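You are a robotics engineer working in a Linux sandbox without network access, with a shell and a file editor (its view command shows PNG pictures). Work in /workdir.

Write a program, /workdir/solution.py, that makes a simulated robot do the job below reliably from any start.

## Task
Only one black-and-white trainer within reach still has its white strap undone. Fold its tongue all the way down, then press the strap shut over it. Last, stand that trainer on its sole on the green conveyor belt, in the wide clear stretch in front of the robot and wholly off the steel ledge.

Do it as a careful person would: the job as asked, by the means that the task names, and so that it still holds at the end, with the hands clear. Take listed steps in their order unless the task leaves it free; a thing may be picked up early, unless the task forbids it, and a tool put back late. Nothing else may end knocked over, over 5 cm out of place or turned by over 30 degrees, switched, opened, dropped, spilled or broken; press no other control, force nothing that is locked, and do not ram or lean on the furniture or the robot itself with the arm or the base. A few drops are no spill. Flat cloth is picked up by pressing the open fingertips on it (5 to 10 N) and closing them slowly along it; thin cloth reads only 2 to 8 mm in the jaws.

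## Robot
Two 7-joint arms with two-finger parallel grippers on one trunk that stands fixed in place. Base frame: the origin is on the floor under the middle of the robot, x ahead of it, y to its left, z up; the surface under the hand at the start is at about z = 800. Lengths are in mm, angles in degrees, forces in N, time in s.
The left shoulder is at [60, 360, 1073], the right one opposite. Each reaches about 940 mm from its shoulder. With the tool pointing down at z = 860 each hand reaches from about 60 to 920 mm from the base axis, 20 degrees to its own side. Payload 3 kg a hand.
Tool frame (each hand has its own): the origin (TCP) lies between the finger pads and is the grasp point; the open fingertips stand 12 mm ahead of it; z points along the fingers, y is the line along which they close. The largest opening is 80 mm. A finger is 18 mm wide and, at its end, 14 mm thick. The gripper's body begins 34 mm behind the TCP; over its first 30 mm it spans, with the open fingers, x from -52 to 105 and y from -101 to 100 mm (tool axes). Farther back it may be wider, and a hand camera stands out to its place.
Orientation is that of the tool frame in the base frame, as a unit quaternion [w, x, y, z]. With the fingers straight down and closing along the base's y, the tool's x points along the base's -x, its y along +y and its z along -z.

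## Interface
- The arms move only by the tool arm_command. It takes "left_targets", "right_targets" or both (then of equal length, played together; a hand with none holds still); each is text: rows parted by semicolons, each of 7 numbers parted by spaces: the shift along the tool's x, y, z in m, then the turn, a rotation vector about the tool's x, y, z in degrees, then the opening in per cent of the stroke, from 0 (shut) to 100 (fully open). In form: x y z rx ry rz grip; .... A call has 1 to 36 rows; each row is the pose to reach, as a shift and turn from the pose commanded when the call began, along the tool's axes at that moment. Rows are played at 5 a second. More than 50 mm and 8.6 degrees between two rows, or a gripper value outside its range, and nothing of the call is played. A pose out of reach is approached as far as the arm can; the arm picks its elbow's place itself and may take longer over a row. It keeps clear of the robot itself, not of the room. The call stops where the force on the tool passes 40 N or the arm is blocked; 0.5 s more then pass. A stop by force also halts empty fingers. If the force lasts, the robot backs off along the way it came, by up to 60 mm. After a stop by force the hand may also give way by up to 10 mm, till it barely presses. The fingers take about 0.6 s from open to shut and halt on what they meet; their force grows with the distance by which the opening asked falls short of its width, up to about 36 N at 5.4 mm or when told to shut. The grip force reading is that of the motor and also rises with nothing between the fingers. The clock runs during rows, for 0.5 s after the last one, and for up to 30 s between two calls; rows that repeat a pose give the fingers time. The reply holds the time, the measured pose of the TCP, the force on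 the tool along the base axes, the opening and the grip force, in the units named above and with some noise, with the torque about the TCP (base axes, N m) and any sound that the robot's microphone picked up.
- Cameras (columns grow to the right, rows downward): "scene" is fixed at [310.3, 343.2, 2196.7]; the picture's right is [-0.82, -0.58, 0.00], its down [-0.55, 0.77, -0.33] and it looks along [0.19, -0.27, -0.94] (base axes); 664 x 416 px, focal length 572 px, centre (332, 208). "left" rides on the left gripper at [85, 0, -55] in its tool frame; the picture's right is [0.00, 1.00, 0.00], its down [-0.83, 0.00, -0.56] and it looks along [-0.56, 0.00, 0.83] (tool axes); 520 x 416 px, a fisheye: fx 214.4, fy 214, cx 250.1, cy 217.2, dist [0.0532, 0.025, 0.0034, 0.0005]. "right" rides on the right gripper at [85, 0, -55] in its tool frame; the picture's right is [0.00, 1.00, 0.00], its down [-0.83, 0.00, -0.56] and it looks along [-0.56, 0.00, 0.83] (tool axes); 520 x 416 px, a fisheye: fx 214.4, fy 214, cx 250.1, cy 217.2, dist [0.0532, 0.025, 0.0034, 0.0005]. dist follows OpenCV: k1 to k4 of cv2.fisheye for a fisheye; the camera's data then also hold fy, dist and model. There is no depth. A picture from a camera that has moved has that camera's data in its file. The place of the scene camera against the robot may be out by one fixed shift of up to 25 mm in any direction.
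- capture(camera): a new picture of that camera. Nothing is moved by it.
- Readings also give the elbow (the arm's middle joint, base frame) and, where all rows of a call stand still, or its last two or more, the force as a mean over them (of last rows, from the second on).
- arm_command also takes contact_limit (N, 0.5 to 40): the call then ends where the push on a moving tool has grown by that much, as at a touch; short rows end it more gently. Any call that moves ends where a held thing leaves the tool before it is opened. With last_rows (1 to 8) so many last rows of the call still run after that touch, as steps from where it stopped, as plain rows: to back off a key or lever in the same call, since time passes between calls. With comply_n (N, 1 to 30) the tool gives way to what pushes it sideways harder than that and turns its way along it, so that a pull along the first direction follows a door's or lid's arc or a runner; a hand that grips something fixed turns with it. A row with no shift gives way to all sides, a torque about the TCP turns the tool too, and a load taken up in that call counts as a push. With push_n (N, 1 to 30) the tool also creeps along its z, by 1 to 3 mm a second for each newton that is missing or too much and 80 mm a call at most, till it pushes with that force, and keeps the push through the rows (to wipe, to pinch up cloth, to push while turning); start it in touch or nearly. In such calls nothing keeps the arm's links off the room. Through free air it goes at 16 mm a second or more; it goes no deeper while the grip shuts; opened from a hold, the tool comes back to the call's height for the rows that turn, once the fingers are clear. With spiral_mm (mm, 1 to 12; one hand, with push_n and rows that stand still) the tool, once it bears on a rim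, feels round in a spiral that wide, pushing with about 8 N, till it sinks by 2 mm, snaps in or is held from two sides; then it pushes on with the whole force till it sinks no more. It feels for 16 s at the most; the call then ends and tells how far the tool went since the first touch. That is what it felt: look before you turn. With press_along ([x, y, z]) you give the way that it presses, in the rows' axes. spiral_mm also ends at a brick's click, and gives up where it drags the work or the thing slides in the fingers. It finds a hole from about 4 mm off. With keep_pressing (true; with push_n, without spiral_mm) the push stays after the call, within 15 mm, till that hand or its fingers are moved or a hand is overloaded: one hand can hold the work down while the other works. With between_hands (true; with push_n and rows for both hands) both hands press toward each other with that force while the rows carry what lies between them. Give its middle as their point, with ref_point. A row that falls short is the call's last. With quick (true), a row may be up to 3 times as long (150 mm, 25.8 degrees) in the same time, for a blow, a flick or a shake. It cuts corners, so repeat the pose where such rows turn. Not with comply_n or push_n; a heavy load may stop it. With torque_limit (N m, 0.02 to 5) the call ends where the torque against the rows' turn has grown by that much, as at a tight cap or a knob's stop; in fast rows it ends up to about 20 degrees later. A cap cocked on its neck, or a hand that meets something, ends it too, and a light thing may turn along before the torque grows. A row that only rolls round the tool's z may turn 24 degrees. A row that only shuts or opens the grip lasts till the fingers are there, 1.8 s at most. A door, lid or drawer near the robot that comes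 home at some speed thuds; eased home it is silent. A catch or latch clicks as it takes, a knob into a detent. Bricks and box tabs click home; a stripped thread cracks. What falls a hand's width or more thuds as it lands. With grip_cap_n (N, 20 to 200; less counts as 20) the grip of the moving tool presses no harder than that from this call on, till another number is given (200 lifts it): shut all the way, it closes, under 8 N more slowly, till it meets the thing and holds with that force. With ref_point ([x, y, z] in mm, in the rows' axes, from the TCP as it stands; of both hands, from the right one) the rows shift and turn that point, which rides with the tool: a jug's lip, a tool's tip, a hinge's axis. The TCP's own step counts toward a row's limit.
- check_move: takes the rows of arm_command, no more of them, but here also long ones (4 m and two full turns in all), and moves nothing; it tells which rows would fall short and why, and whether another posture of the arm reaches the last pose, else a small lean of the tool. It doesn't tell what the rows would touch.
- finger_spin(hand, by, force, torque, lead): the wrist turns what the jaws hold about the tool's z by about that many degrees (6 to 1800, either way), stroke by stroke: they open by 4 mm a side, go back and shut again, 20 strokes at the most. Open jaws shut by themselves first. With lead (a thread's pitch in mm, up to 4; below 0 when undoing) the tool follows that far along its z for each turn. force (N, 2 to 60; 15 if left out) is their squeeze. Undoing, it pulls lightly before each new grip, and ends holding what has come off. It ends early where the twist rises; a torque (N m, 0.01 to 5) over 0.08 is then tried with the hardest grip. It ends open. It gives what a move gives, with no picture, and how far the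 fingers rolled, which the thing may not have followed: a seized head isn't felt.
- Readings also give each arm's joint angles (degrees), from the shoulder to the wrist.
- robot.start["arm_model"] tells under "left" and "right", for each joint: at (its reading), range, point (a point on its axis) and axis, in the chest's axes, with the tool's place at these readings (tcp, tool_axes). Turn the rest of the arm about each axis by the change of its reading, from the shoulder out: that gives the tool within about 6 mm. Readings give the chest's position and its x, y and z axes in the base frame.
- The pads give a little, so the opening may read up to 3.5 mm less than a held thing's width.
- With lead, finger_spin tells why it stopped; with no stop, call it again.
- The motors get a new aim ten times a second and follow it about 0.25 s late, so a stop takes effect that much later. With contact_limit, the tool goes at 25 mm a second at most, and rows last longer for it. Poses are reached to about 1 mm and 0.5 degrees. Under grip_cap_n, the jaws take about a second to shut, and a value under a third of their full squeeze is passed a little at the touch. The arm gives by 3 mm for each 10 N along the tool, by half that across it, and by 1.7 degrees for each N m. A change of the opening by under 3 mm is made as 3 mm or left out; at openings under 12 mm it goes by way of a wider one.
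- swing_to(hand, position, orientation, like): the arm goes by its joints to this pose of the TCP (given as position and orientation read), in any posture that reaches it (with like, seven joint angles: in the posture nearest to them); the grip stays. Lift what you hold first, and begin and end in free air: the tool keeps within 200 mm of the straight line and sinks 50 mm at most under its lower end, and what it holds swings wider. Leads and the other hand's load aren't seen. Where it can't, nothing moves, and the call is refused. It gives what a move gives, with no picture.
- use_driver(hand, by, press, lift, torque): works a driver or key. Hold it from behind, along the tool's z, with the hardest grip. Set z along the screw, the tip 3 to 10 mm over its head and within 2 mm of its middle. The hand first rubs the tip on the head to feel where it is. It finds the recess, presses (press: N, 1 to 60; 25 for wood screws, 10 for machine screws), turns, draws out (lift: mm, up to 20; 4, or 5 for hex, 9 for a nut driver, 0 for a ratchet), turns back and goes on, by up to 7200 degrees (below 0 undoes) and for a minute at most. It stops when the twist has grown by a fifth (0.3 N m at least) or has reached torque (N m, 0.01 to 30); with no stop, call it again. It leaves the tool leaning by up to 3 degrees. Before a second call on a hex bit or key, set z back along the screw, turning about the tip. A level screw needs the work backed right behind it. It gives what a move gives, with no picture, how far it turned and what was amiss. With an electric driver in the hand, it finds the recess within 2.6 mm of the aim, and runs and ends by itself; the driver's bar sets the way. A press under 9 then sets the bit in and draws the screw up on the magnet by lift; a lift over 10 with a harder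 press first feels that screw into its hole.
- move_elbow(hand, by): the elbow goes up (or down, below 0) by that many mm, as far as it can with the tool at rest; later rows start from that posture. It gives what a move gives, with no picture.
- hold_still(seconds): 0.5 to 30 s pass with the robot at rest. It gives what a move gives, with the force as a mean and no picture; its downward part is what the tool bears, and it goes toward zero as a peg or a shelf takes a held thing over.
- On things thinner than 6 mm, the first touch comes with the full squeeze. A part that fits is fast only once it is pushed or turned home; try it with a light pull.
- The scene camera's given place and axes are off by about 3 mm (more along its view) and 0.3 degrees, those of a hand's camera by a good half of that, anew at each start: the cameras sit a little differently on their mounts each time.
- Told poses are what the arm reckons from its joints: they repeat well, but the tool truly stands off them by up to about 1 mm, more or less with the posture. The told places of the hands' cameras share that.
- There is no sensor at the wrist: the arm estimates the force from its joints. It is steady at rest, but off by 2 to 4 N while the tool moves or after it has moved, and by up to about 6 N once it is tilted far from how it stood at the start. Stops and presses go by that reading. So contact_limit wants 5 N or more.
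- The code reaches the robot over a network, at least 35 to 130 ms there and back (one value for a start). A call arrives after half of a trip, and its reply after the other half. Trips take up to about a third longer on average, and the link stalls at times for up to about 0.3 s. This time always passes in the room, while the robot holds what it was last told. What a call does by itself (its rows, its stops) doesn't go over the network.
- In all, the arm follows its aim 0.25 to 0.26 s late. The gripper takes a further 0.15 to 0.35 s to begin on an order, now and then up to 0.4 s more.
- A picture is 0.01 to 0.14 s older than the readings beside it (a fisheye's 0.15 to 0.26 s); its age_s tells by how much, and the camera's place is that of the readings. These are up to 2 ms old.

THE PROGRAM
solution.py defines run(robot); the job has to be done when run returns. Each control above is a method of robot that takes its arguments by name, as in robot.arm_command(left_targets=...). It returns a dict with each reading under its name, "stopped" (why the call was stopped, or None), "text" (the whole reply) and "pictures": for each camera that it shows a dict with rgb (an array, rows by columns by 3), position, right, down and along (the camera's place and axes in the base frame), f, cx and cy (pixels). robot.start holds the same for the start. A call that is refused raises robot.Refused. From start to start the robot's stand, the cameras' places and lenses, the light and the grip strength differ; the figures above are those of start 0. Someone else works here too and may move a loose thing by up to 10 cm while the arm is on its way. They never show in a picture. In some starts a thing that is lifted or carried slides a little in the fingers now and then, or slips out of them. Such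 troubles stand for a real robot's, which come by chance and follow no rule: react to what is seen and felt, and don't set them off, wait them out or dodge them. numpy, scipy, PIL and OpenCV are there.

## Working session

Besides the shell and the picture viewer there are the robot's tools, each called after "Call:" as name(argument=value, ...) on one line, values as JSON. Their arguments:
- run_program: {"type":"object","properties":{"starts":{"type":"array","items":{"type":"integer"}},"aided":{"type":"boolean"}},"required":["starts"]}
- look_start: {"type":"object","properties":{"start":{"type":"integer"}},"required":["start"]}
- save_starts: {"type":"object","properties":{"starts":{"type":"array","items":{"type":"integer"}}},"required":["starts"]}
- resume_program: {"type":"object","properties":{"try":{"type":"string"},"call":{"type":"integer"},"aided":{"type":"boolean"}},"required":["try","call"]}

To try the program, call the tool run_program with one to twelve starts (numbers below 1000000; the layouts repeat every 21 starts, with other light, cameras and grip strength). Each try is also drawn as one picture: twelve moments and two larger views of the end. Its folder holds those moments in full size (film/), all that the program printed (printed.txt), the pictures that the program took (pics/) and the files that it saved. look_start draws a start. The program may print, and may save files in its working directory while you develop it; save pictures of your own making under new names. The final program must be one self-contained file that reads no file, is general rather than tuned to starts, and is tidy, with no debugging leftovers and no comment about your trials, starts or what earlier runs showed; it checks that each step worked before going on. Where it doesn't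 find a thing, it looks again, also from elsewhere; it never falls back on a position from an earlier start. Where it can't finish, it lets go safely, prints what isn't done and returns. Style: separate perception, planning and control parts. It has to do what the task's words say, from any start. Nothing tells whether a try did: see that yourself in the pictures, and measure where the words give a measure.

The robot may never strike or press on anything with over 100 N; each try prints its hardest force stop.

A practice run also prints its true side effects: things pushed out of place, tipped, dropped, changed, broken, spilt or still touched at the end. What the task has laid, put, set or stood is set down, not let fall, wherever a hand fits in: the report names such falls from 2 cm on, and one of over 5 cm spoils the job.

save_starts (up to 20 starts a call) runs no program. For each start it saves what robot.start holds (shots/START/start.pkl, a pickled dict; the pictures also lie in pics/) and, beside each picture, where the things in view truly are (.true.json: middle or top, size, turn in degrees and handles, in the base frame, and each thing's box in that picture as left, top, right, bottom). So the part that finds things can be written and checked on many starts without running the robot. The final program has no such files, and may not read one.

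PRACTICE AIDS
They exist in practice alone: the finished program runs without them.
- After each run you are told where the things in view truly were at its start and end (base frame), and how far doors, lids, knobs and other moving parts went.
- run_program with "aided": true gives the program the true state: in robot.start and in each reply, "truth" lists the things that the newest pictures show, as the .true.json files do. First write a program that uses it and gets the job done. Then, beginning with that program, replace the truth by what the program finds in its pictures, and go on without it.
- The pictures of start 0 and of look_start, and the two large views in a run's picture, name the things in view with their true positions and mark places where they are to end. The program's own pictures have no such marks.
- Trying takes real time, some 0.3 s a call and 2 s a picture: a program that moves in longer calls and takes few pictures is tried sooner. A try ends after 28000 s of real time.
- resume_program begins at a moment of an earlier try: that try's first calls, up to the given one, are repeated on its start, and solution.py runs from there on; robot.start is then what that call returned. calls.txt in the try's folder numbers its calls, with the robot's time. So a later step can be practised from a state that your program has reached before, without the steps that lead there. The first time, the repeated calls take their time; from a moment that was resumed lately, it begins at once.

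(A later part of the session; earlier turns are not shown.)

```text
truly, at the start (base frame, mm): shoe tongue middle [510.0, -11.0, 898.0], turned to 35.0 degrees (shut 0.0, open 75.0); hook-and-loop strap middle [484.0, -52.0, 891.0], turned to 60.0 degrees (shut 0.0, open 88.0); medium black-and-white left trainer middle [502.0, -8.0, 853.0], turned -115.0 degrees; conveyor belt top [850.0, 30.0, 800.0], turned -90.0 degrees; small shoe form middle [446.0, -276.0, 845.0], turned -84.0 degrees; medium shoe form middle [472.0, -353.0, 849.0], turned -89.0 degrees; small shoe form middle [446.0, -276.0, 838.0], turned -84.0 degrees; medium shoe form middle [472.0, -353.0, 841.0], turned -89.0 degrees; small shoe form middle [446.0, -276.0, 831.0], turned -84.0 degrees; medium shoe form middle [472.0, -353.0, 834.0], turned -89.0 degrees; small shoe form middle [446.0, -276.0, 825.0], turned -84.0 degrees; medium shoe form middle [472.0, -353.0, 827.0], turned -89.0 degrees; small shoe form middle [446.0, -276.0, 818.0], turned -84.0 degrees; large shoe form middle [481.0, -447.0, 883.0], turned -94.0 degrees; outer side of the collar middle [692.0, -285.0, 872.0], turned to -0.0 degrees (shut 0.0, open 28.0); medium shoe form middle [472.0, -353.0, 820.0], turned -89.0 degrees
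truly, at the end (base frame, mm): shoe tongue middle [799.0, 96.0, 880.0], turned to -0.0 degrees (shut 0.0, open 75.0); hook-and-loop strap middle [807.0, 79.0, 885.0], turned to -0.0 degrees (shut 0.0, open 88.0); medium black-and-white left trainer middle [804.0, 96.0, 853.0], turned -90.0 degrees; conveyor belt top [850.0, 30.0, 800.0], turned -90.0 degrees; large shoe form middle [450.0, 535.0, 898.0], turned -74.0 degrees; large shoe form middle [450.0, 535.0, 890.0], turned -74.0 degrees; medium shoe form middle [461.0, 425.0, 891.0], turned -89.0 degrees; large shoe form middle [450.0, 535.0, 883.0], turned -74.0 degrees; medium shoe form middle [461.0, 425.0, 884.0], turned -89.0 degrees; large shoe form middle [481.0, -447.0, 883.0], turned -94.0 degrees; large shoe form middle [450.0, 535.0, 875.0], turned -74.0 degrees; medium shoe form middle [461.0, 425.0, 876.0], turned -89.0 degrees; large shoe form middle [481.0, -447.0, 875.0], turned -94.0 degrees; large shoe form middle [450.0, 535.0, 867.0], turned -74.0 degrees; medium shoe form middle [461.0, 425.0, 869.0], turned -89.0 degrees; large shoe form middle [481.0, -447.0, 867.0], turned -94.0 degrees
truly, parts that move: shoe tongue turns from 0 (shut) to 75 (open) degrees: 35 at the start, -0 to 35 on the way, -0 at the end; hook-and-loop strap turns from 0 (shut) to 88 (open) degrees: 60 at the start, -0 to 60 on the way, -0 at the end; outer side of the collar turns from 0 (shut) to 28 (open) degrees: -0 at the start, -0 to -0 on the way, -0 at the end; strap end turns from 0 (shut) to 70 (open) degrees: 48 at the start, -0 to 48 on the way, -0 at the end; inner side of the collar turns from 0 (shut) to 28 (open) degrees: -0 at the start, -0 to -0 on the way, -0 at the end; inner side of the collar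 turns from 0 (shut) to 28 (open) degrees: -0 at the start, -0 to -0 on the way, -0 at the end; inner side of the collar turns from 0 (shut) to 28 (open) degrees: -0 at the start, -0 to -0 on the way, -0 at the end; outer side of the collar turns from 0 (shut) to 28 (open) degrees: -0 at the start, -0 to -0 on the way, -0 at the end
Done: the trainer stands fastened on the belt.

start 420003: the program ran to its end; ended at 100 s after 48 calls; force stops 0; side effects: none; picture: runs/026_start420003/film.png
truly, at the start (base frame, mm): shoe tongue middle [510.0, 39.0, 898.0], turned to 35.0 degrees (shut 0.0, open 75.0); hook-and-loop strap middle [484.0, -2.0, 891.0], turned to 60.0 degrees (shut 0.0, open 88.0); medium black-and-white left trainer middle [502.0, 42.0, 853.0], turned -115.0 degrees; conveyor belt top [850.0, 80.0, 800.0], turned -90.0 degrees; outer side of the collar middle [662.0, 326.0, 874.0], turned to -0.0 degrees (shut 0.0, open 28.0); shoe tongue middle [691.0, 357.0, 882.0], turned to -0.0 degrees (shut 0.0, open 75.0); hook-and-loop strap middle [698.0, 376.0, 887.0], turned to -0.0 degrees (shut 0.0, open 88.0); inner side of the collar middle [657.0, 384.0, 874.0], turned to -0.0 degrees (shut 0.0, open 28.0); strap end middle [701.0, 326.0, 873.0], turned to -0.0 degrees (shut 0.0, open 70.0); inner side of the collar middle [649.0, 414.0, 874.0], turned to -0.0 degrees (shut 0.0, open 28.0); hook-and-loop strap middle [687.0, 430.0, 887.0], turned to -0.0 degrees (shut 0.0, open 88.0); shoe tongue middle [677.0, 447.0, 882.0], turned to -0.0 degrees (shut 0.0, open 75.0); strap end middle [492.0, 15.0, 946.0], turned to 48.0 degrees (shut 0.0, open 70.0); outer side of the collar middle [642.0, 472.0, 874.0], turned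 to -0.0 degrees (shut 0.0, open 28.0); large shoe form middle [457.0, 408.0, 883.0], turned -86.0 degrees; medium shoe form middle [478.0, 260.0, 855.0], turned -67.0 degrees
truly, at the end (base frame, mm): shoe tongue middle [805.0, 139.0, 880.0], turned to -0.0 degrees (shut 0.0, open 75.0); hook-and-loop strap middle [812.0, 121.0, 885.0], turned to -0.0 degrees (shut 0.0, open 88.0); medium black-and-white left trainer middle [809.0, 139.0, 853.0], turned -90.0 degrees; conveyor belt top [850.0, 80.0, 800.0], turned -90.0 degrees; large shoe form middle [481.0, -397.0, 883.0], turned -94.0 degrees; large shoe form middle [481.0, -397.0, 875.0], turned -94.0 degrees; large shoe form middle [457.0, 408.0, 860.0], turned -86.0 degrees; large shoe form middle [481.0, -397.0, 867.0], turned -94.0 degrees; large shoe form middle [457.0, 408.0, 852.0], turned -86.0 degrees; large shoe form middle [481.0, -397.0, 860.0], turned -94.0 degrees; large shoe form middle [457.0, 408.0, 844.0], turned -86.0 degrees; large shoe form middle [481.0, -397.0, 852.0], turned -94.0 degrees; large shoe form middle [457.0, 408.0, 837.0], turned -86.0 degrees; large shoe form middle [481.0, -397.0, 844.0], turned -94.0 degrees; large shoe form middle [481.0, -397.0, 837.0], turned -94.0 degrees; large shoe form middle [481.0, -397.0, 829.0], turned -94.0 degrees
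truly, parts that move: shoe tongue turns from 0 (shut) to 75 (open) degrees: 35 at the start, 35 to 35 on the way, 35 at the end; hook-and-loop strap turns from 0 (shut) to 88 (open) degrees: 60 at the start, 60 to 60 on the way, 60 at the end; outer side of the collar turns from 0 (shut) to 28 (open) degrees: -0 at the start, -0 to -0 on the way, -0 at the end; shoe tongue turns from 0 (shut) to 75 (open) degrees: -0 at the start, -0 to -0 on the way, -0 at the end; hook-and-loop strap turns from 0 (shut) to 88 (open) degrees: -0 at the start, -0 to -0 on the way, -0 at the end; inner side of the collar turns from 0 (shut) to 28 (open) degrees: -0 at the start, -0 to -0 on the way, -0 at the end; strap end turns from 0 (shut) to 70 (open) degrees: -0 at the start, -0 to -0 on the way, -0 at the end; inner side of the collar turns from 0 (shut) to 28 (open) degrees: -0 at the start, -0 to -0 on the way, -0 at the end
Done: the trainer stands fastened on the belt.

start 876543: the program ran to its end; ended at 98 s after 48 calls; force stops 0; side effects: none; picture: runs/026_start876543/film.png
truly, at the start (base frame, mm): shoe tongue middle [510.0, 39.0, 898.0], turned to 35.0 degrees (shut 0.0, open 75.0); hook-and-loop strap middle [484.0, -2.0, 891.0], turned to 60.0 degrees (shut 0.0, open 88.0); medium black-and-white left trainer middle [502.0, 42.0, 853.0], turned -115.0 degrees; conveyor belt top [850.0, 80.0, 800.0], turned -90.0 degrees; medium shoe form middle [478.0, 260.0, 855.0], turned -67.0 degrees; medium shoe form middle [478.0, 260.0, 848.0], turned -67.0 degrees; medium shoe form middle [478.0, 260.0, 841.0], turned -67.0 degrees; medium shoe form middle [478.0, 260.0, 834.0], turned -67.0 degrees; medium shoe form middle [478.0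, 260.0, 827.0], turned -67.0 degrees; small shoe form middle [459.0, 325.0, 838.0], turned -84.0 degrees; large shoe form middle [457.0, 408.0, 883.0], turned -86.0 degrees; strap end middle [492.0, 15.0, 946.0], turned to 48.0 degrees (shut 0.0, open 70.0); outer side of the collar middle [482.0, 83.0, 872.0], turned to -0.0 degrees (shut 0.0, open 28.0); medium shoe form middle [478.0, 260.0, 820.0], turned -67.0 degrees; small shoe form middle [459.0, 325.0, 831.0], turned -84.0 degrees; large shoe form middle [457.0, 408.0, 875.0], turned -86.0 degrees
truly, at the end (base frame, mm): shoe tongue middle [806.0, 140.0, 880.0], turned to -0.0 degrees (shut 0.0, open 75.0); hook-and-loop strap middle [814.0, 122.0, 885.0], turned to -0.0 degrees (shut 0.0, open 88.0); medium black-and-white left trainer middle [811.0, 140.0, 853.0], turned -89.0 degrees; conveyor belt top [850.0, 80.0, 800.0], turned -90.0 degrees; medium shoe form middle [461.0, 475.0, 891.0], turned -89.0 degrees; medium shoe form middle [461.0, 475.0, 884.0], turned -89.0 degrees; large shoe form middle [450.0, 585.0, 898.0], turned -74.0 degrees; medium shoe form middle [461.0, 475.0, 876.0], turned -89.0 degrees; large shoe form middle [457.0, 408.0, 883.0], turned -86.0 degrees; large shoe form middle [450.0, 585.0, 890.0], turned -74.0 degrees; medium shoe form middle [461.0, 475.0, 869.0], turned -89.0 degrees; large shoe form middle [457.0, 408.0, 875.0], turned -86.0 degrees; large shoe form middle [481.0, -397.0, 883.0], turned -94.0 degrees; large shoe form middle [450.0, 585.0, 883.0], turned -74.0 degrees; medium shoe form middle [461.0, 475.0, 862.0], turned -89.0 degrees; large shoe form middle [457.0, 408.0, 867.0], turned -86.0 degrees
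truly, parts that move: shoe tongue turns from 0 (shut) to 75 (open) degrees: 35 at the start, -0 to 35 on the way, -0 at the end; hook-and-loop strap turns from 0 (shut) to 88 (open) degrees: 60 at the start, -0 to 60 on the way, -0 at the end; strap end turns from 0 (shut) to 70 (open) degrees: 48 at the start, -0 to 48 on the way, -0 at the end; outer side of the collar turns from 0 (shut) to 28 (open) degrees: -0 at the start, -0 to -0 on the way, -0 at the end; inner side of the collar turns from 0 (shut) to 28 (open) degrees: -0 at the start, -0 to -0 on the way, -0 at the end; hook-and-loop strap turns from 0 (shut) to 88 (open) degrees: 60 at the start, 60 to 60 on the way, 60 at the end; inner side of the collar turns from 0 (shut) to 28 (open) degrees: -0 at the start, -0 to -0 on the way, -0 at the end; inner side of the collar turns from 0 (shut) to 28 (open) degrees: -0 at the start, -0 to -0 on the way, -0 at the end
Done: the trainer stands fastened on the belt.
```

```bash
cd /workdir; md5sum solution.py dev/final_v1.py; ls runs | tail -30; for s in 3151 6304; do echo == $s; ls runs/026_start$s; cat runs/026_start$s/printed.txt; cut -c1-220 runs/026_start$s/calls.txt; done
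```

```text
afb2cf70b57616212c3fb399baac819e  solution.py
afb2cf70b57616212c3fb399baac819e  dev/final_v1.py
022_start12
022_start13
022_start16
022_start9
023_start105
023_start106
023_start107
023_start108
023_start109
023_start110
023_start111
023_start112
023_start113
023_start114
023_start115
023_start116
024_start114
025_start114
026_start12345
026_start2100
026_start21006
026_start3151
026_start420003
026_start4242
026_start5007
026_start54321
026_start6304
026_start7777
026_start876543
026_start98765
== 3151
calls.txt
film
film.png
pics
printed.txt
solution.py
Done: the trainer stands fastened on the belt.
1 2.1 s arm_command
2 4.5 s arm_command
3 4.5 s capture
4 7.6 s arm_command
5 10.0 s arm_command
6 10.0 s capture
7 10.1 s capture
8 15.2 s arm_command
9 15.2 s capture
10 18.8 s arm_command
11 18.8 s capture
12 22.9 s arm_command
13 23.0 s capture
14 27.6 s arm_command
15 29.6 s arm_command
16 32.9 s arm_command
17 33.0 s capture
18 36.1 s arm_command
19 39.9 s arm_command
20 39.9 s capture
21 43.4 s arm_command
22 43.5 s capture
23 48.2 s arm_command
24 48.2 s capture
25 53.5 s arm_command
26 55.5 s arm_command
27 58.8 s arm_command
28 58.9 s capture
29 61.3 s arm_command
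30 61.3 s capture
31 65.0 s arm_command
32 68.2 s arm_command
33 68.2 s capture
34 70.5 s arm_command
35 71.8 s arm_command
36 71.9 s capture
37 75.5 s arm_command
38 77.2 s arm_command
39 78.3 s arm_command
40 81.5 s arm_command
41 82.5 s arm_command
42 84.5 s arm_command
43 86.4 s arm_command
44 87.3 s arm_command
45 87.4 s capture
46 88.9 s arm_command
47 88.9 s capture
48 92.5 s arm_command
49 94.4 s arm_command
50 95.6 s arm_command
51 98.1 s arm_command
52 99.2 s arm_command
53 100.9 s arm_command
54 102.8 s arm_command
55 103.8 s arm_command
56 103.8 s capture
57 105.3 s arm_command
58 105.4 s capture
59 108.9 s arm_command
60 110.7 s arm_command
61 111.8 s arm_command
62 113.6 s arm_command
63 115.3 s arm_command
64 117.4 s arm_command
65 119.3 s arm_command
66 121.5 s arm_command
67 122.4 s arm_command
68 122.5 s capture
69 125.9 s arm_command
== 6304
calls.txt
film
film.png
pics
printed.txt
solution.py
Done: the trainer stands fastened on the belt.
1 2.2 s arm_command
2 4.6 s arm_command
3 4.7 s capture
4 7.7 s arm_command
5 10.1 s arm_command
6 10.2 s capture
7 10.3 s capture
8 16.4 s arm_command
9 16.5 s capture
10 20.8 s arm_command
11 20.9 s capture
12 25.0 s arm_command
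13 25.0 s capture
14 29.7 s arm_command
15 31.7 s arm_command
16 35.1 s arm_command
17 35.3 s capture
18 38.4 s arm_command
19 42.5 s arm_command
20 42.6 s capture
21 46.1 s arm_command
22 46.2 s capture
23 51.0 s arm_command
24 51.1 s capture
25 56.5 s arm_command
26 58.5 s arm_command
27 61.8 s arm_command
28 61.9 s capture
29 64.2 s arm_command
30 64.3 s capture
31 67.9 s arm_command
32 71.0 s arm_command
33 71.1 s capture
34 73.6 s arm_command
35 75.0 s arm_command
36 75.1 s capture
37 78.8 s arm_command
38 80.8 s arm_command
39 82.0 s arm_command
40 84.5 s arm_command
41 85.8 s arm_command
42 87.6 s arm_command
43 89.6 s arm_command
44 90.6 s arm_command
45 90.7 s capture
46 92.2 s arm_command
47 92.3 s capture
48 96.0 s arm_command
49 97.9 s arm_command
50 99.1 s arm_command
51 101.3 s arm_command
52 103.2 s arm_command
53 105.2 s arm_command
54 107.4 s arm_command
55 108.3 s arm_command
56 108.4 s capture
57 109.9 s arm_command
58 110.0 s capture
59 113.7 s arm_command
60 115.5 s arm_command
61 116.6 s arm_command
62 118.9 s arm_command
63 120.8 s arm_command
64 122.9 s arm_command
65 124.9 s arm_command
66 127.1 s arm_command
67 128.1 s arm_command
68 128.2 s capture
69 131.8 s arm_command
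```

```bash
cd /workdir; wc -l solution.py; grep -n "^def \|^class \|^    def " solution.py
```

```text
725 solution.py
18:def turn(axis, degrees):
23:def wrap(degrees):
31:def mirrored(*half):
74:def shape(tongue, strap):
76:    def swing(part, pivot, axis, degrees):
89:class Trainer:
100:    def place(self):
104:    def axes(self):
109:    def at(self, points):
112:    def moved(self, u=0.0, v=0.0, heading=0.0, tongue=0.0, strap=0.0):
117:    def offset_from(self, other):
134:def project(picture, points):
152:class Sight:
155:    def __init__(self, picture, centre, along, normal, span, cell):
170:    def level(cls, picture, centre, height, span, cell):
174:    def facing(cls, picture, trainer):
181:    def cells(self, points):
187:def draw(sight, trainer):
194:    def fill(outline, tone, canvas=drawing):
197:    def faces_camera(outline):
221:def compare(sight, trainer):
233:def best_of(trainers):
237:def climb(sight, trainer, steps, hinges=True):
253:def refine(picture, guess):
264:def still_in_place(picture, trainer):
270:def search(picture, centre, span, kinds):
296:def belt_margins(picture, trainer):
311:def mount_offset(picture):
316:    def symmetry(shift):
341:class Pose:
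347:    def wrist_place(self):
350:    def shifted(self, shift):
354:def nearest_side(place):
358:def reach(height):
363:def within_reach(places):
369:def drawn_in(pose, side):
375:def rest_pose(side):
379:def wide_view(x, y):
384:def astride(trainer, u, z):
389:def close_view(trainer):
393:def fingertip_poses(trainer, lean, points):
399:def tongue_stroke(trainer):
407:def strap_stroke(trainer):
415:def choose_spot(places, margins, trainer):
422:def carry_stages(trainer, spot):
431:def under_grip(trainer, pose):
452:class Stuck(Exception):
456:class Arm:
459:    def __init__(self, robot, side):
465:    def read(self, reply):
471:    def rows(self, poses, step):
483:    def row_text(self, pose):
488:    def move(self, *poses, step=40.0, touch=None):
501:    def set_grip(self, grip):
506:    def rise(self):
512:    def rest(self):
517:    def look(self):
522:    def calibrate(self):
527:class Job:
530:    def __init__(self, robot):
538:    def use_arm_near(self, place):
544:    def scene_picture(self):
548:    def picture_from(self, pose):
553:    def look_closely(self, guess):
564:    def sightings(self, places, kinds):
573:    def locate(self):
588:    def work_at(self, place):
594:    def approach(self, poses):
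599:    def stroke(self, plan, nudge, force):
615:    def grasp(self):
636:    def carry(self, spot):
651:    def find_trainer(self):
664:    def fold_tongue(self):
672:    def shut_strap(self):
680:    def find_spot(self):
692:    def stand_on_belt(self):
706:    def clear_hands(self):
712:def run(robot):
```

```bash
cd /workdir; sed -n 415,725p solution.py
```

```text
def choose_spot(places, margins, trainer):
    """The largest margin of belt in reach, and the trainer as it is to stand there, toe away from the robot."""
    margins = np.where(within_reach(places + (GRIP_U, 0)), margins, 0)
    x, y = places[np.unravel_index(margins.argmax(), margins.shape)]
    return margins.max(), replace(trainer, x=x, y=y, heading=0.0)


def carry_stages(trainer, spot):
    """Grip poses from the trainer to its spot, just clear of the surface and at most 110 mm apart."""
    count = int(np.linalg.norm(spot.place - trainer.place) // 110) + 1
    stages = zip(np.linspace(trainer.x, spot.x, count + 1), np.linspace(trainer.y, spot.y, count + 1),
                 np.linspace(trainer.heading, spot.heading, count + 1))
    return [astride(replace(trainer, x=x, y=y, heading=heading), GRIP_U, GRIP_Z + CARRY_LIFT)
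            for x, y, heading in stages]


def under_grip(trainer, pose):
    """Where the trainer stands if it is let go at this grip pose."""
    toe = -pose.axes[:, 0]
    x, y, _ = pose.position - GRIP_U * toe
    return replace(trainer, x=x, y=y, heading=np.degrees(np.arctan2(toe[1], toe[0])))


# ----------------------------------------------------------------------------------------------------------
# Control
# ----------------------------------------------------------------------------------------------------------

OPEN, SHUT = 100.0, 0.0
MAX_ROWS, MAX_ROW_TURN = 36, 7.5
STRAP_UNDONE = 20.0  # a strap seen above this angle is undone
FLAT, NEARLY_FLAT = 2.5, 9.0  # seen angles: a flap above the first is pressed again, above the second it has failed
STRAP_TOPS = (85.0, 97.0)  # heights at which a fingertip meets a strap that is shut
AMPLE_MARGIN, LEAST_MARGIN = 100.0, 65.0  # of bare belt around the trainer
NUDGES = (0.0, 2.5, 5.0)  # how far each further stroke is shifted along the trainer
APPROACHES, CARRIES = 6, 16  # at most


class Stuck(Exception):
    """The job can't be taken any further."""


class Arm:
    """One arm with its gripper and its camera."""

    def __init__(self, robot, side):
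        self.robot, self.side = robot, side
        self.grip = OPEN
        self.camera_offset = 0.0
        self.read(robot.start)

    def read(self, reply):
        w, x, y, z = reply[f"{self.side}_orientation"]
        self.pose = Pose(np.array(reply[f"{self.side}_position"], float),
                         Rotation.from_quat([x, y, z, w]).as_matrix())
        self.opening = reply[f"{self.side}_opening"]

    def rows(self, poses, step):
        """Short steps through the poses, and one more at the end for the arm to settle."""
        rows, last = [], self.pose
        for pose in poses:
            shift = pose.position - last.position
            spin = Rotation.from_matrix(last.axes.T @ pose.axes).as_rotvec()
            count = int(max(np.linalg.norm(shift) / step, np.degrees(np.linalg.norm(spin)) / MAX_ROW_TURN)) + 1
            rows += [Pose(last.position + share * shift, last.axes @ Rotation.from_rotvec(share * spin).as_matrix())
                     for share in np.arange(1, count + 1) / count]
            last = pose
        return rows + [last]

    def row_text(self, pose):
        shift = self.pose.axes.T @ (pose.position - self.pose.position) / 1000
        spin = Rotation.from_matrix(self.pose.axes.T @ pose.axes).as_rotvec(degrees=True)
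        return " ".join(f"{value:.5f}" for value in (*shift, *spin, self.grip))

    def move(self, *poses, step=40.0, touch=None):
        """Go through the poses, with touch only till it meets that force.  True if nothing stopped it."""
        rows = self.rows(poses, step)
        options = {"contact_limit": touch} if touch else {}
        while rows:
            text = "; ".join(map(self.row_text, rows[:MAX_ROWS]))
            reply = self.robot.arm_command(**{f"{self.side}_targets": text}, **options)
            self.read(reply)
            if reply["stopped"] or np.linalg.norm(self.pose.position - rows[:MAX_ROWS][-1].position) > 10:
                return False
            rows = rows[MAX_ROWS:]
        return True

    def set_grip(self, grip):
        if grip != self.grip:
            self.grip = grip
            self.move(*[self.pose] * 4)

    def rise(self):
        """Draw the fingers back along themselves till they are above any trainer."""
        missing = SURFACE + 205 - self.pose.position[2]
        if missing > 0:
            self.move(self.pose.shifted(self.pose.axes[:, 2] * missing / self.pose.axes[2, 2]), step=20)

    def rest(self):
        self.rise()
        if np.linalg.norm(self.pose.position - rest_pose(self.side).position) > 10:
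            self.move(rest_pose(self.side))

    def look(self):
        picture = dict(self.robot.capture(camera=self.side)["pictures"][self.side])
        picture["position"] = np.asarray(picture["position"]) + self.camera_offset * np.asarray(picture["right"])
        return picture

    def calibrate(self):
        self.set_grip(SHUT)
        self.camera_offset = mount_offset(self.look())


class Job:
    """The steps of the job; each looks before it acts and checks its result."""

    def __init__(self, robot):
        self.robot = robot
        self.arms = {side: Arm(robot, side) for side in SHOULDERS}
        self.arm = self.arms["left"]
        self.trainer = None

    # Looking

    def use_arm_near(self, place):
        arm = self.arms[nearest_side(place)]
        if arm is not self.arm:
            self.arm.rest()
        self.arm = arm

    def scene_picture(self):
        self.arm.rest()
        return self.robot.capture(camera="scene")["pictures"]["scene"]

    def picture_from(self, pose):
        self.arm.rise()
        self.arm.move(drawn_in(pose, self.arm.side))
        return self.arm.look()

    def look_closely(self, guess):
        """The trainer near a guess as seen from right above it, or None."""
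        for _ in range(3):
            seen = refine(self.picture_from(close_view(guess)), guess)
            if seen.match < CLOSE_MATCH:
                return None
            if seen.offset_from(guess) < 20:
                return seen
            guess = seen
        return None

    def sightings(self, places, kinds):
        """Trainers seen from high above each place, or by the scene camera where the place is None."""
        for place in places:
            if place is None:
                yield from search(self.scene_picture(), (600, 0), (800, 1500), kinds)
            else:
                self.use_arm_near(place)
                yield from search(self.picture_from(wide_view(*place)), place, (600, 600), kinds)

    def locate(self):
        """Look at the trainer anew, and around for it if it has been moved."""
        last = self.trainer
        self.trainer = self.look_closely(last)
        if self.trainer:
            return
        for seen in self.sightings([last.place, None, last.place + (0, 90), last.place - (0, 90)], [last]):
            if np.linalg.norm(seen.place - last.place) < 160:
                self.trainer = self.look_closely(seen)
                if self.trainer:
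                    return
        raise Stuck("the trainer is no longer to be seen standing on its sole")

    # Acting

    def work_at(self, place):
        """Take the arm that is nearer to a place, and let it see the trainer for itself."""
        if nearest_side(place) != self.arm.side:
            self.use_arm_near(place)
            self.trainer = self.look_closely(self.trainer) or self.trainer

    def approach(self, poses):
        """Go from pose to pose as long as the trainer is seen to stay where it was."""
        return all(self.arm.move(pose, touch=10 if index else None)
                   and still_in_place(self.arm.look(), self.trainer) for index, pose in enumerate(poses))

    def stroke(self, plan, nudge, force):
        """Push with the shut fingertips till they meet that force or the stroke ends.  Their height there."""
        for _ in range(APPROACHES):
            way, stroke = plan(self.trainer)
            self.work_at(way[0].wrist_place)
            self.arm.set_grip(SHUT)
            way, stroke = plan(self.trainer.moved(u=nudge))
            arrived = self.approach(way)
            if arrived:
                self.arm.move(*stroke, step=4, touch=force)
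            height = self.arm.pose.position[2] + FINGERTIP * self.arm.pose.axes[2, 2] - SURFACE
            self.locate()
            if arrived:
                return height
        raise Stuck("the fingers can't get at the trainer")

    def grasp(self):
        """Take the trainer by its sides.  True if the jaws have it."""
        grip = astride(self.trainer, GRIP_U, GRIP_Z)

        def descend():
            self.arm.move(grip, step=5, touch=8)
            return self.arm.pose.position[2] - grip.position[2]

        self.arm.set_grip(OPEN)
        if not self.approach([astride(self.trainer, GRIP_U, 140)]):
            return False
        missing = descend()
        if 4 < missing < 14:  # one finger has met the trainer's flank: shutting the jaws centres it
            self.arm.set_grip(SHUT)
            self.arm.set_grip(OPEN)
            missing = descend()
        if missing > 4:
            return False
        self.arm.set_grip(SHUT)
        return GRIP_WIDTHS[0] < self.arm.opening < GRIP_WIDTHS[1]

    def carry(self, spot):
        """Carry the held trainer toward its spot, and set it down there or as soon as it slips."""
        width = self.arm.opening
        try:
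            for pose in carry_stages(self.trainer, spot):
                if not self.arm.move(pose, step=12) or abs(self.arm.opening - width) > 1.2:
                    break
        finally:
            if self.arm.opening > GRIP_WIDTHS[0]:
                depth = self.arm.pose.position[2] - (SURFACE + GRIP_Z - 5)
                self.arm.move(self.arm.pose.shifted(-depth * Z), step=3, touch=6)
            self.trainer = under_grip(self.trainer, self.arm.pose)

    # The steps

    def find_trainer(self):
        for arm in self.arms.values():
            arm.rest()
            arm.calibrate()
        undone = [Trainer(foot=foot, tongue=TONGUE_UP, strap=STRAP_UP) for foot in (1, -1)]
        for seen in self.sightings([None, (520, 0), (520, 300), (520, -300), (750, 200), (750, -200), None], undone):
            if seen.strap > STRAP_UNDONE and within_reach(seen.place):
                self.use_arm_near(seen.place)
                self.trainer = self.look_closely(seen)
                if self.trainer and self.trainer.strap > STRAP_UNDONE:
                    return
        raise Stuck("no trainer with its strap undone is to be seen within reach")

    def fold_tongue(self):
        for nudge in NUDGES:
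            self.stroke(tongue_stroke, -nudge, force=9)
            if self.trainer.tongue < FLAT:
                return
        if self.trainer.tongue > NEARLY_FLAT:
            raise Stuck("the tongue doesn't go down")

    def shut_strap(self):
        for nudge in NUDGES:
            height = self.stroke(strap_stroke, nudge, force=12)
            if STRAP_TOPS[0] < height < STRAP_TOPS[1] and self.trainer.strap < FLAT:
                return
        if self.trainer.strap > NEARLY_FLAT:
            raise Stuck("the strap doesn't shut")

    def find_spot(self):
        spots = []
        for place in ((720, 0), (700, 150), (700, -150), None):
            picture = self.picture_from(wide_view(*place)) if place else self.scene_picture()
            spots.append(choose_spot(*belt_margins(picture, self.trainer), self.trainer))
            if spots[-1][0] > AMPLE_MARGIN:
                break
        margin, spot = max(spots, key=lambda choice: choice[0])
        if margin < LEAST_MARGIN:
            raise Stuck("no clear stretch of the belt is to be seen within reach")
        return spot

    def stand_on_belt(self):
        spot = self.find_spot()
        for _ in range(CARRIES):
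            if self.trainer.strap > NEARLY_FLAT:
                self.shut_strap()
            self.work_at(spot.place)
            if self.grasp():
                self.carry(spot)
            self.arm.set_grip(OPEN)
            self.locate()
            if self.trainer.offset_from(spot) < 20 and self.trainer.strap <= NEARLY_FLAT:
                return
        raise Stuck("the trainer doesn't get to its spot on the belt with its strap shut")

    def clear_hands(self):
        if self.arm.grip == SHUT and self.arm.opening > 10:
            self.arm.set_grip(OPEN)
        self.arm.rest()


def run(robot):
    job = Job(robot)
    to_do = {"find the undone trainer": job.find_trainer,
             "fold its tongue down": job.fold_tongue,
             "press its strap shut": job.shut_strap,
             "stand it on the belt": job.stand_on_belt}
    try:
        for name, step in list(to_do.items()):
            step()
            del to_do[name]
        print("Done: the trainer stands fastened on the belt.")
    except (Stuck, robot.Refused) as reason:
        print(f"Stopped: {reason}. Not done: {', '.join(to_do)}.")
    job.clear_hands()
```

View /workdir/runs/026_start3151/film.png

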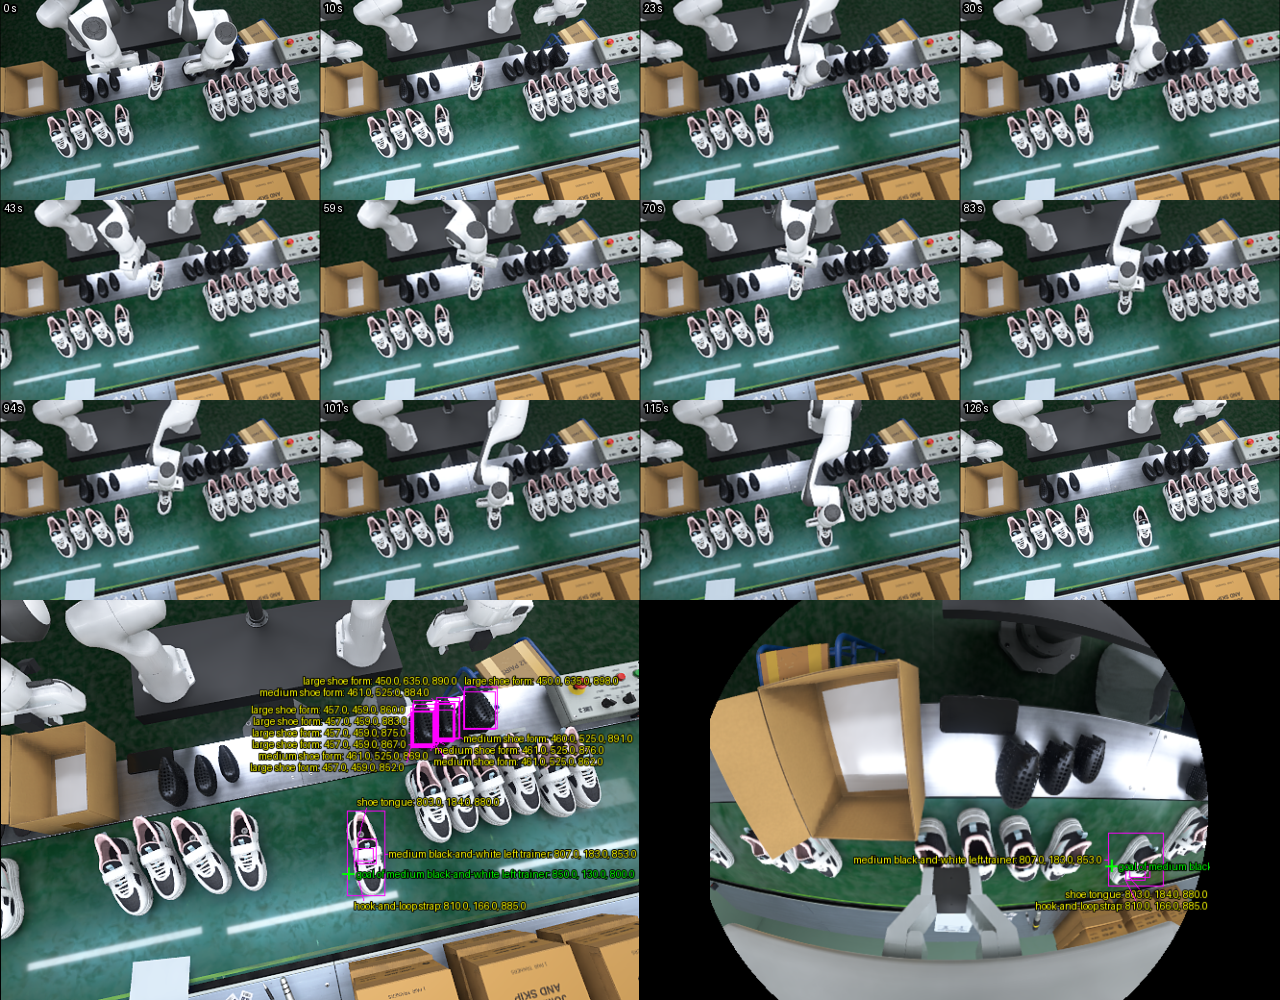

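View /workdir/runs/026_start6304/film.png

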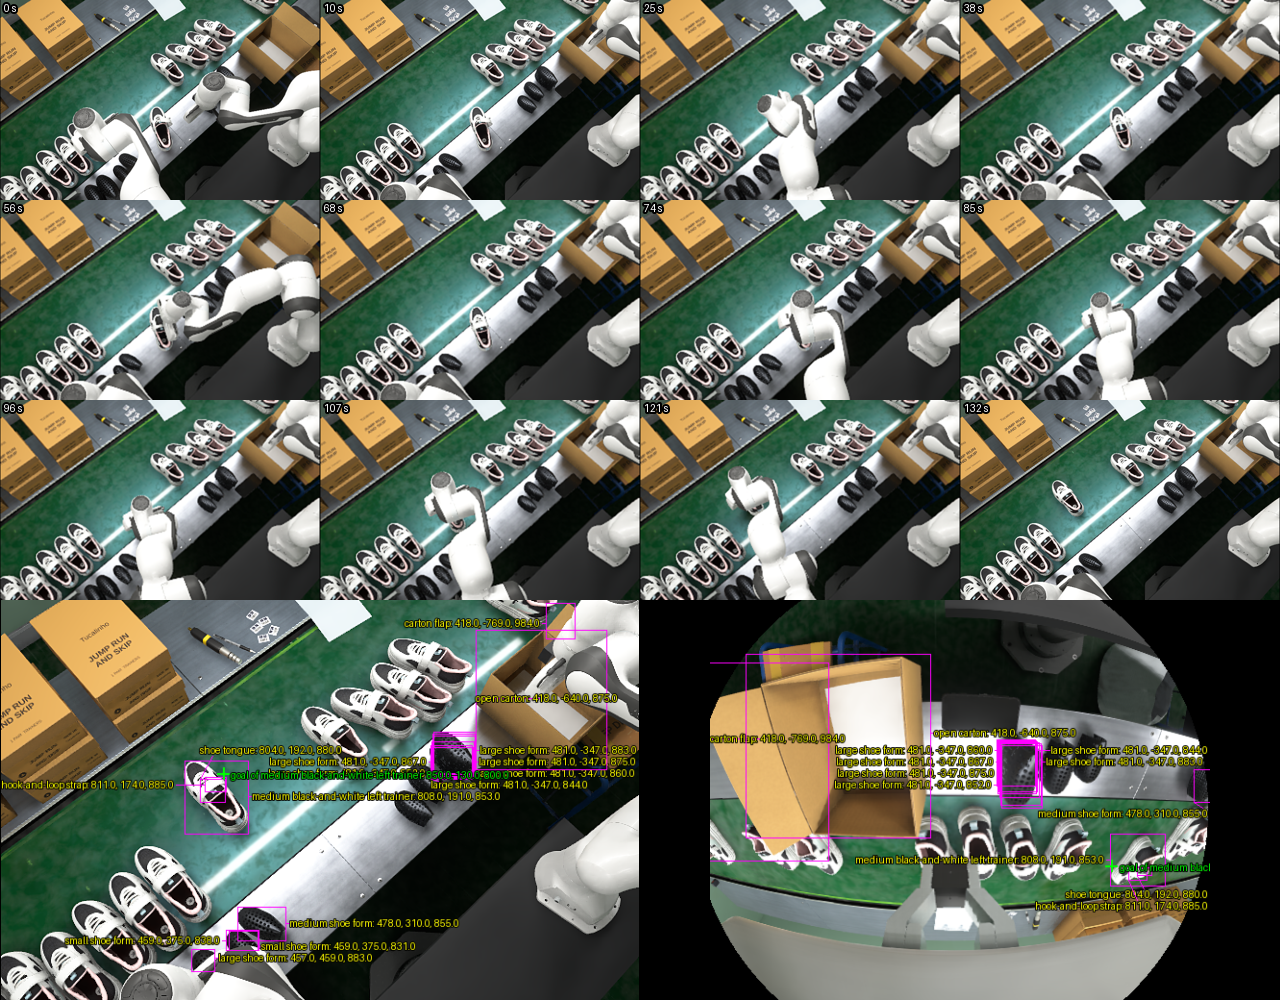

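```bash
cd /workdir; cat > solution.py <<'EOF'
def run(robot):
    s = robot.start
    print({k: s[k] for k in ("clock", "stopped", "left_position", "left_opening", "left_grasp_force", "left_contact_force") if k in s})
    print([l for l in s.get("text", "").splitlines() if "sound" in l.lower() or "left the" in l.lower() or "stop" in l.lower()])
EOF
md5sum dev/final_v1.py
```

```text
afb2cf70b57616212c3fb399baac819e  dev/final_v1.py
```

Call:
resume_program(try="026_start3151", call=40)

```text
start 3151: the program ran to its end; ended at 81 s after 0 calls; force stops 0; side effects: shoe a strap is still touched; shoe a strap end is still touched; shoe a inner is still touched; picture: runs/027_start3151/film.png
truly, at the start (base frame, mm): shoe tongue middle [510.0, 89.0, 898.0], turned to 35.0 degrees (shut 0.0, open 75.0); hook-and-loop strap middle [484.0, 48.0, 891.0], turned to 60.0 degrees (shut 0.0, open 88.0); medium black-and-white left trainer middle [502.0, 92.0, 853.0], turned -115.0 degrees; conveyor belt top [850.0, 130.0, 800.0], turned -90.0 degrees; outer side of the collar middle [662.0, 376.0, 874.0], turned to -0.0 degrees (shut 0.0, open 28.0); strap end middle [492.0, 65.0, 946.0], turned to 48.0 degrees (shut 0.0, open 70.0); shoe tongue middle [691.0, 407.0, 882.0], turned to -0.0 degrees (shut 0.0, open 75.0); strap end middle [701.0, 376.0, 873.0], turned to -0.0 degrees (shut 0.0, open 70.0); hook-and-loop strap middle [697.0, 426.0, 887.0], turned to -0.0 degrees (shut 0.0, open 88.0); medium shoe form middle [478.0, 310.0, 855.0], turned -67.0 degrees; inner side of the collar middle [657.0, 434.0, 874.0], turned to -0.0 degrees (shut 0.0, open 28.0); medium shoe form middle [478.0, 310.0, 848.0], turned -67.0 degrees;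 medium shoe form middle [478.0, 310.0, 841.0], turned -67.0 degrees; inner side of the collar middle [649.0, 464.0, 874.0], turned to -0.0 degrees (shut 0.0, open 28.0); medium shoe form middle [478.0, 310.0, 834.0], turned -67.0 degrees; hook-and-loop strap middle [687.0, 480.0, 887.0], turned to -0.0 degrees (shut 0.0, open 88.0)
truly, at the end (base frame, mm): shoe tongue middle [594.0, 125.0, 880.0], turned to -0.0 degrees (shut 0.0, open 75.0); hook-and-loop strap middle [596.0, 106.0, 885.0], turned to -0.0 degrees (shut 0.0, open 88.0); medium black-and-white left trainer middle [598.0, 123.0, 853.0], turned -105.0 degrees; conveyor belt top [850.0, 130.0, 800.0], turned -90.0 degrees; outer side of the collar middle [572.0, 161.0, 872.0], turned to -0.0 degrees (shut 0.0, open 28.0); inner side of the collar middle [558.0, 106.0, 872.0], turned to -0.0 degrees (shut 0.0, open 28.0); strap end middle [610.0, 154.0, 871.0], turned to -0.0 degrees (shut 0.0, open 70.0); medium shoe form middle [478.0, 310.0, 855.0], turned -67.0 degrees; medium shoe form middle [478.0, 310.0, 848.0], turned -67.0 degrees; medium shoe form middle [478.0, 310.0, 841.0], turned -67.0 degrees; medium shoe form middle [478.0, 310.0, 834.0], turned -67.0 degrees; medium shoe form middle [478.0, 310.0, 827.0], turned -67.0 degrees; medium shoe form middle [478.0, 310.0, 820.0], turned -67.0 degrees; outer side of the collar middle [662.0, 376.0, 874.0], turned to -0.0 degrees (shut 0.0, open 28.0); strap end middle [701.0, 376.0, 873.0], turned to -0.0 degrees (shut 0.0, open 70.0); small shoe form middle [459.0, 375.0, 838.0], turned -84.0 degrees
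truly, parts that move: shoe tongue turns from 0 (shut) to 75 (open) degrees: 35 at the start, 35 to 35 on the way, 35 at the end; hook-and-loop strap turns from 0 (shut) to 88 (open) degrees: 60 at the start, 60 to 60 on the way, 60 at the end; outer side of the collar turns from 0 (shut) to 28 (open) degrees: -0 at the start, -0 to -0 on the way, -0 at the end; strap end turns from 0 (shut) to 70 (open) degrees: 48 at the start, 48 to 48 on the way, 48 at the end; shoe tongue turns from 0 (shut) to 75 (open) degrees: -0 at the start, -0 to -0 on the way, -0 at the end; strap end turns from 0 (shut) to 70 (open) degrees: -0 at the start, -0 to -0 on the way, -0 at the end; hook-and-loop strap turns from 0 (shut) to 88 (open) degrees: -0 at the start, -0 to -0 on the way, -0 at the end; inner side of the collar turns from 0 (shut) to 28 (open) degrees: -0 at the start, -0 to -0 on the way, -0 at the end
{'clock': 81.5, 'stopped': None, 'left_position': [581.0, 130.1, 887.8], 'left_opening': 68.9, 'left_grasp_force': 44.5, 'left_contact_force': [-3.2, -1.2, 5.2]}
[]
```

Call:
resume_program(try="026_start3151", call=51)

```text
start 3151: the program ran to its end; ended at 98 s after 0 calls; force stops 0; side effects: shoe a outer is still touched; shoe a inner is still touched; picture: runs/028_start3151/film.png
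truly, at the start (base frame, mm): shoe tongue middle [510.0, 89.0, 898.0], turned to 35.0 degrees (shut 0.0, open 75.0); hook-and-loop strap middle [484.0, 48.0, 891.0], turned to 60.0 degrees (shut 0.0, open 88.0); medium black-and-white left trainer middle [502.0, 92.0, 853.0], turned -115.0 degrees; conveyor belt top [850.0, 130.0, 800.0], turned -90.0 degrees; outer side of the collar middle [662.0, 376.0, 874.0], turned to -0.0 degrees (shut 0.0, open 28.0); strap end middle [492.0, 65.0, 946.0], turned to 48.0 degrees (shut 0.0, open 70.0); shoe tongue middle [691.0, 407.0, 882.0], turned to -0.0 degrees (shut 0.0, open 75.0); strap end middle [701.0, 376.0, 873.0], turned to -0.0 degrees (shut 0.0, open 70.0); hook-and-loop strap middle [697.0, 426.0, 887.0], turned to -0.0 degrees (shut 0.0, open 88.0); medium shoe form middle [478.0, 310.0, 855.0], turned -67.0 degrees; inner side of the collar middle [657.0, 434.0, 874.0], turned to -0.0 degrees (shut 0.0, open 28.0); medium shoe form middle [478.0, 310.0, 848.0], turned -67.0 degrees; medium shoe form middle [478.0, 310.0, 841.0], turned -67.0 degrees; inner side of the collar middle [649.0, 464.0, 874.0], turned to -0.0 degrees (shut 0.0, open 28.0); medium shoe form middle [478.0, 310.0, 834.0], turned -67.0 degrees; hook-and-loop strap middle [687.0, 480.0, 887.0], turned to -0.0 degrees (shut 0.0, open 88.0)
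truly, at the end (base frame, mm): shoe tongue middle [698.0, 153.0, 895.0], turned to -0.0 degrees (shut 0.0, open 75.0); hook-and-loop strap middle [703.0, 135.0, 899.0], turned to -0.0 degrees (shut 0.0, open 88.0); medium black-and-white left trainer middle [702.0, 152.0, 867.0], turned -98.0 degrees; conveyor belt top [850.0, 130.0, 800.0], turned -90.0 degrees; outer side of the collar middle [672.0, 186.0, 887.0], turned to -0.0 degrees (shut 0.0, open 28.0); inner side of the collar middle [665.0, 129.0, 887.0], turned to -0.0 degrees (shut 0.0, open 28.0); strap end middle [710.0, 184.0, 885.0], turned to -0.0 degrees (shut 0.0, open 70.0); outer side of the collar middle [662.0, 376.0, 874.0], turned to -0.0 degrees (shut 0.0, open 28.0); strap end middle [701.0, 376.0, 873.0], turned to -0.0 degrees (shut 0.0, open 70.0); shoe tongue middle [691.0, 407.0, 882.0], turned to -0.0 degrees (shut 0.0, open 75.0); medium shoe form middle [478.0, 310.0, 855.0], turned -67.0 degrees; medium shoe form middle [478.0, 310.0, 848.0], turned -67.0 degrees; medium shoe form middle [478.0, 310.0, 841.0], turned -67.0 degrees; medium shoe form middle [478.0, 310.0, 834.0], turned -67.0 degrees; large black-and-white right trainer middle [696.0, 408.0, 855.0], turned -86.0 degrees; medium shoe form middle [478.0, 310.0, 827.0], turned -67.0 degrees
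truly, parts that move: shoe tongue turns from 0 (shut) to 75 (open) degrees: 35 at the start, 35 to 35 on the way, 35 at the end; hook-and-loop strap turns from 0 (shut) to 88 (open) degrees: 60 at the start, 60 to 60 on the way, 60 at the end; outer side of the collar turns from 0 (shut) to 28 (open) degrees: -0 at the start, -0 to -0 on the way, -0 at the end; strap end turns from 0 (shut) to 70 (open) degrees: 48 at the start, 48 to 48 on the way, 48 at the end; shoe tongue turns from 0 (shut) to 75 (open) degrees: -0 at the start, -0 to -0 on the way, -0 at the end; strap end turns from 0 (shut) to 70 (open) degrees: -0 at the start, -0 to -0 on the way, -0 at the end; hook-and-loop strap turns from 0 (shut) to 88 (open) degrees: -0 at the start, -0 to -0 on the way, -0 at the end; inner side of the collar turns from 0 (shut) to 28 (open) degrees: -0 at the start, -0 to -0 on the way, -0 at the end
{'clock': 98.1, 'stopped': None, 'left_position': [679.3, 156.2, 886.6], 'left_opening': 72.1, 'left_grasp_force': 45.3, 'left_contact_force': [-1.7, -0.6, 0.4]}
[]
```

Call:
resume_program(try="026_start6304", call=40)

```text
start 6304: the program ran to its end; ended at 85 s after 0 calls; force stops 0; side effects: shoe a outer is still touched; shoe a inner is still touched; picture: runs/029_start6304/film.png
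truly, at the start (base frame, mm): shoe tongue middle [510.0, 89.0, 898.0], turned to 35.0 degrees (shut 0.0, open 75.0); hook-and-loop strap middle [484.0, 48.0, 891.0], turned to 60.0 degrees (shut 0.0, open 88.0); medium black-and-white left trainer middle [502.0, 92.0, 853.0], turned -115.0 degrees; conveyor belt top [850.0, 130.0, 800.0], turned -90.0 degrees; strap end middle [492.0, 65.0, 946.0], turned to 48.0 degrees (shut 0.0, open 70.0); outer side of the collar middle [662.0, 376.0, 874.0], turned to -0.0 degrees (shut 0.0, open 28.0); shoe tongue middle [691.0, 407.0, 882.0], turned to -0.0 degrees (shut 0.0, open 75.0); inner side of the collar middle [657.0, 434.0, 874.0], turned to -0.0 degrees (shut 0.0, open 28.0); strap end middle [701.0, 376.0, 873.0], turned to -0.0 degrees (shut 0.0, open 70.0); hook-and-loop strap middle [697.0, 426.0, 887.0], turned to -0.0 degrees (shut 0.0, open 88.0); inner side of the collar middle [458.0, 81.0, 872.0], turned to -0.0 degrees (shut 0.0, open 28.0); medium shoe form middle [478.0, 310.0, 855.0], turned -67.0 degrees; inner side of the collar middle [649.0, 464.0, 874.0], turned to -0.0 degrees (shut 0.0, open 28.0); medium shoe form middle [478.0, 310.0, 848.0], turned -67.0 degrees; small shoe form middle [446.0, -176.0, 845.0], turned -84.0 degrees; small shoe form middle [446.0, -176.0, 838.0], turned -84.0 degrees
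truly, at the end (base frame, mm): shoe tongue middle [592.0, 130.0, 880.0], turned to -0.0 degrees (shut 0.0, open 75.0); hook-and-loop strap middle [594.0, 110.0, 885.0], turned to -0.0 degrees (shut 0.0, open 88.0); medium black-and-white left trainer middle [596.0, 128.0, 853.0], turned -107.0 degrees; conveyor belt top [850.0, 130.0, 800.0], turned -90.0 degrees; inner side of the collar middle [555.0, 111.0, 872.0], turned to -0.0 degrees (shut 0.0, open 28.0); outer side of the collar middle [572.0, 166.0, 872.0], turned to -0.0 degrees (shut 0.0, open 28.0); strap end middle [609.0, 157.0, 871.0], turned to -0.0 degrees (shut 0.0, open 70.0); medium shoe form middle [478.0, 310.0, 855.0], turned -67.0 degrees; medium shoe form middle [478.0, 310.0, 848.0], turned -67.0 degrees; medium shoe form middle [478.0, 310.0, 841.0], turned -67.0 degrees; medium shoe form middle [478.0, 310.0, 834.0], turned -67.0 degrees; medium shoe form middle [478.0, 310.0, 827.0], turned -67.0 degrees; medium shoe form middle [478.0, 310.0, 820.0], turned -67.0 degrees; outer side of the collar middle [662.0, 376.0, 874.0], turned to -0.0 degrees (shut 0.0, open 28.0); strap end middle [701.0, 376.0, 873.0], turned to -0.0 degrees (shut 0.0, open 70.0); small shoe form middle [459.0, 375.0, 838.0], turned -84.0 degrees
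truly, parts that move: shoe tongue turns from 0 (shut) to 75 (open) degrees: 35 at the start, 35 to 35 on the way, 35 at the end; hook-and-loop strap turns from 0 (shut) to 88 (open) degrees: 60 at the start, 60 to 60 on the way, 60 at the end; strap end turns from 0 (shut) to 70 (open) degrees: 48 at the start, 48 to 48 on the way, 48 at the end; outer side of the collar turns from 0 (shut) to 28 (open) degrees: -0 at the start, -0 to -0 on the way, -0 at the end; shoe tongue turns from 0 (shut) to 75 (open) degrees: -0 at the start, -0 to -0 on the way, -0 at the end; inner side of the collar turns from 0 (shut) to 28 (open) degrees: -0 at the start, -0 to -0 on the way, -0 at the end; strap end turns from 0 (shut) to 70 (open) degrees: -0 at the start, -0 to -0 on the way, -0 at the end; hook-and-loop strap turns from 0 (shut) to 88 (open) degrees: -0 at the start, -0 to -0 on the way, -0 at the end
{'clock': 84.5, 'stopped': None, 'left_position': [577.7, 135.0, 888.0], 'left_opening': 65.5, 'left_grasp_force': 38.2, 'left_contact_force': [0.3, 0.7, -0.1]}
[]
```

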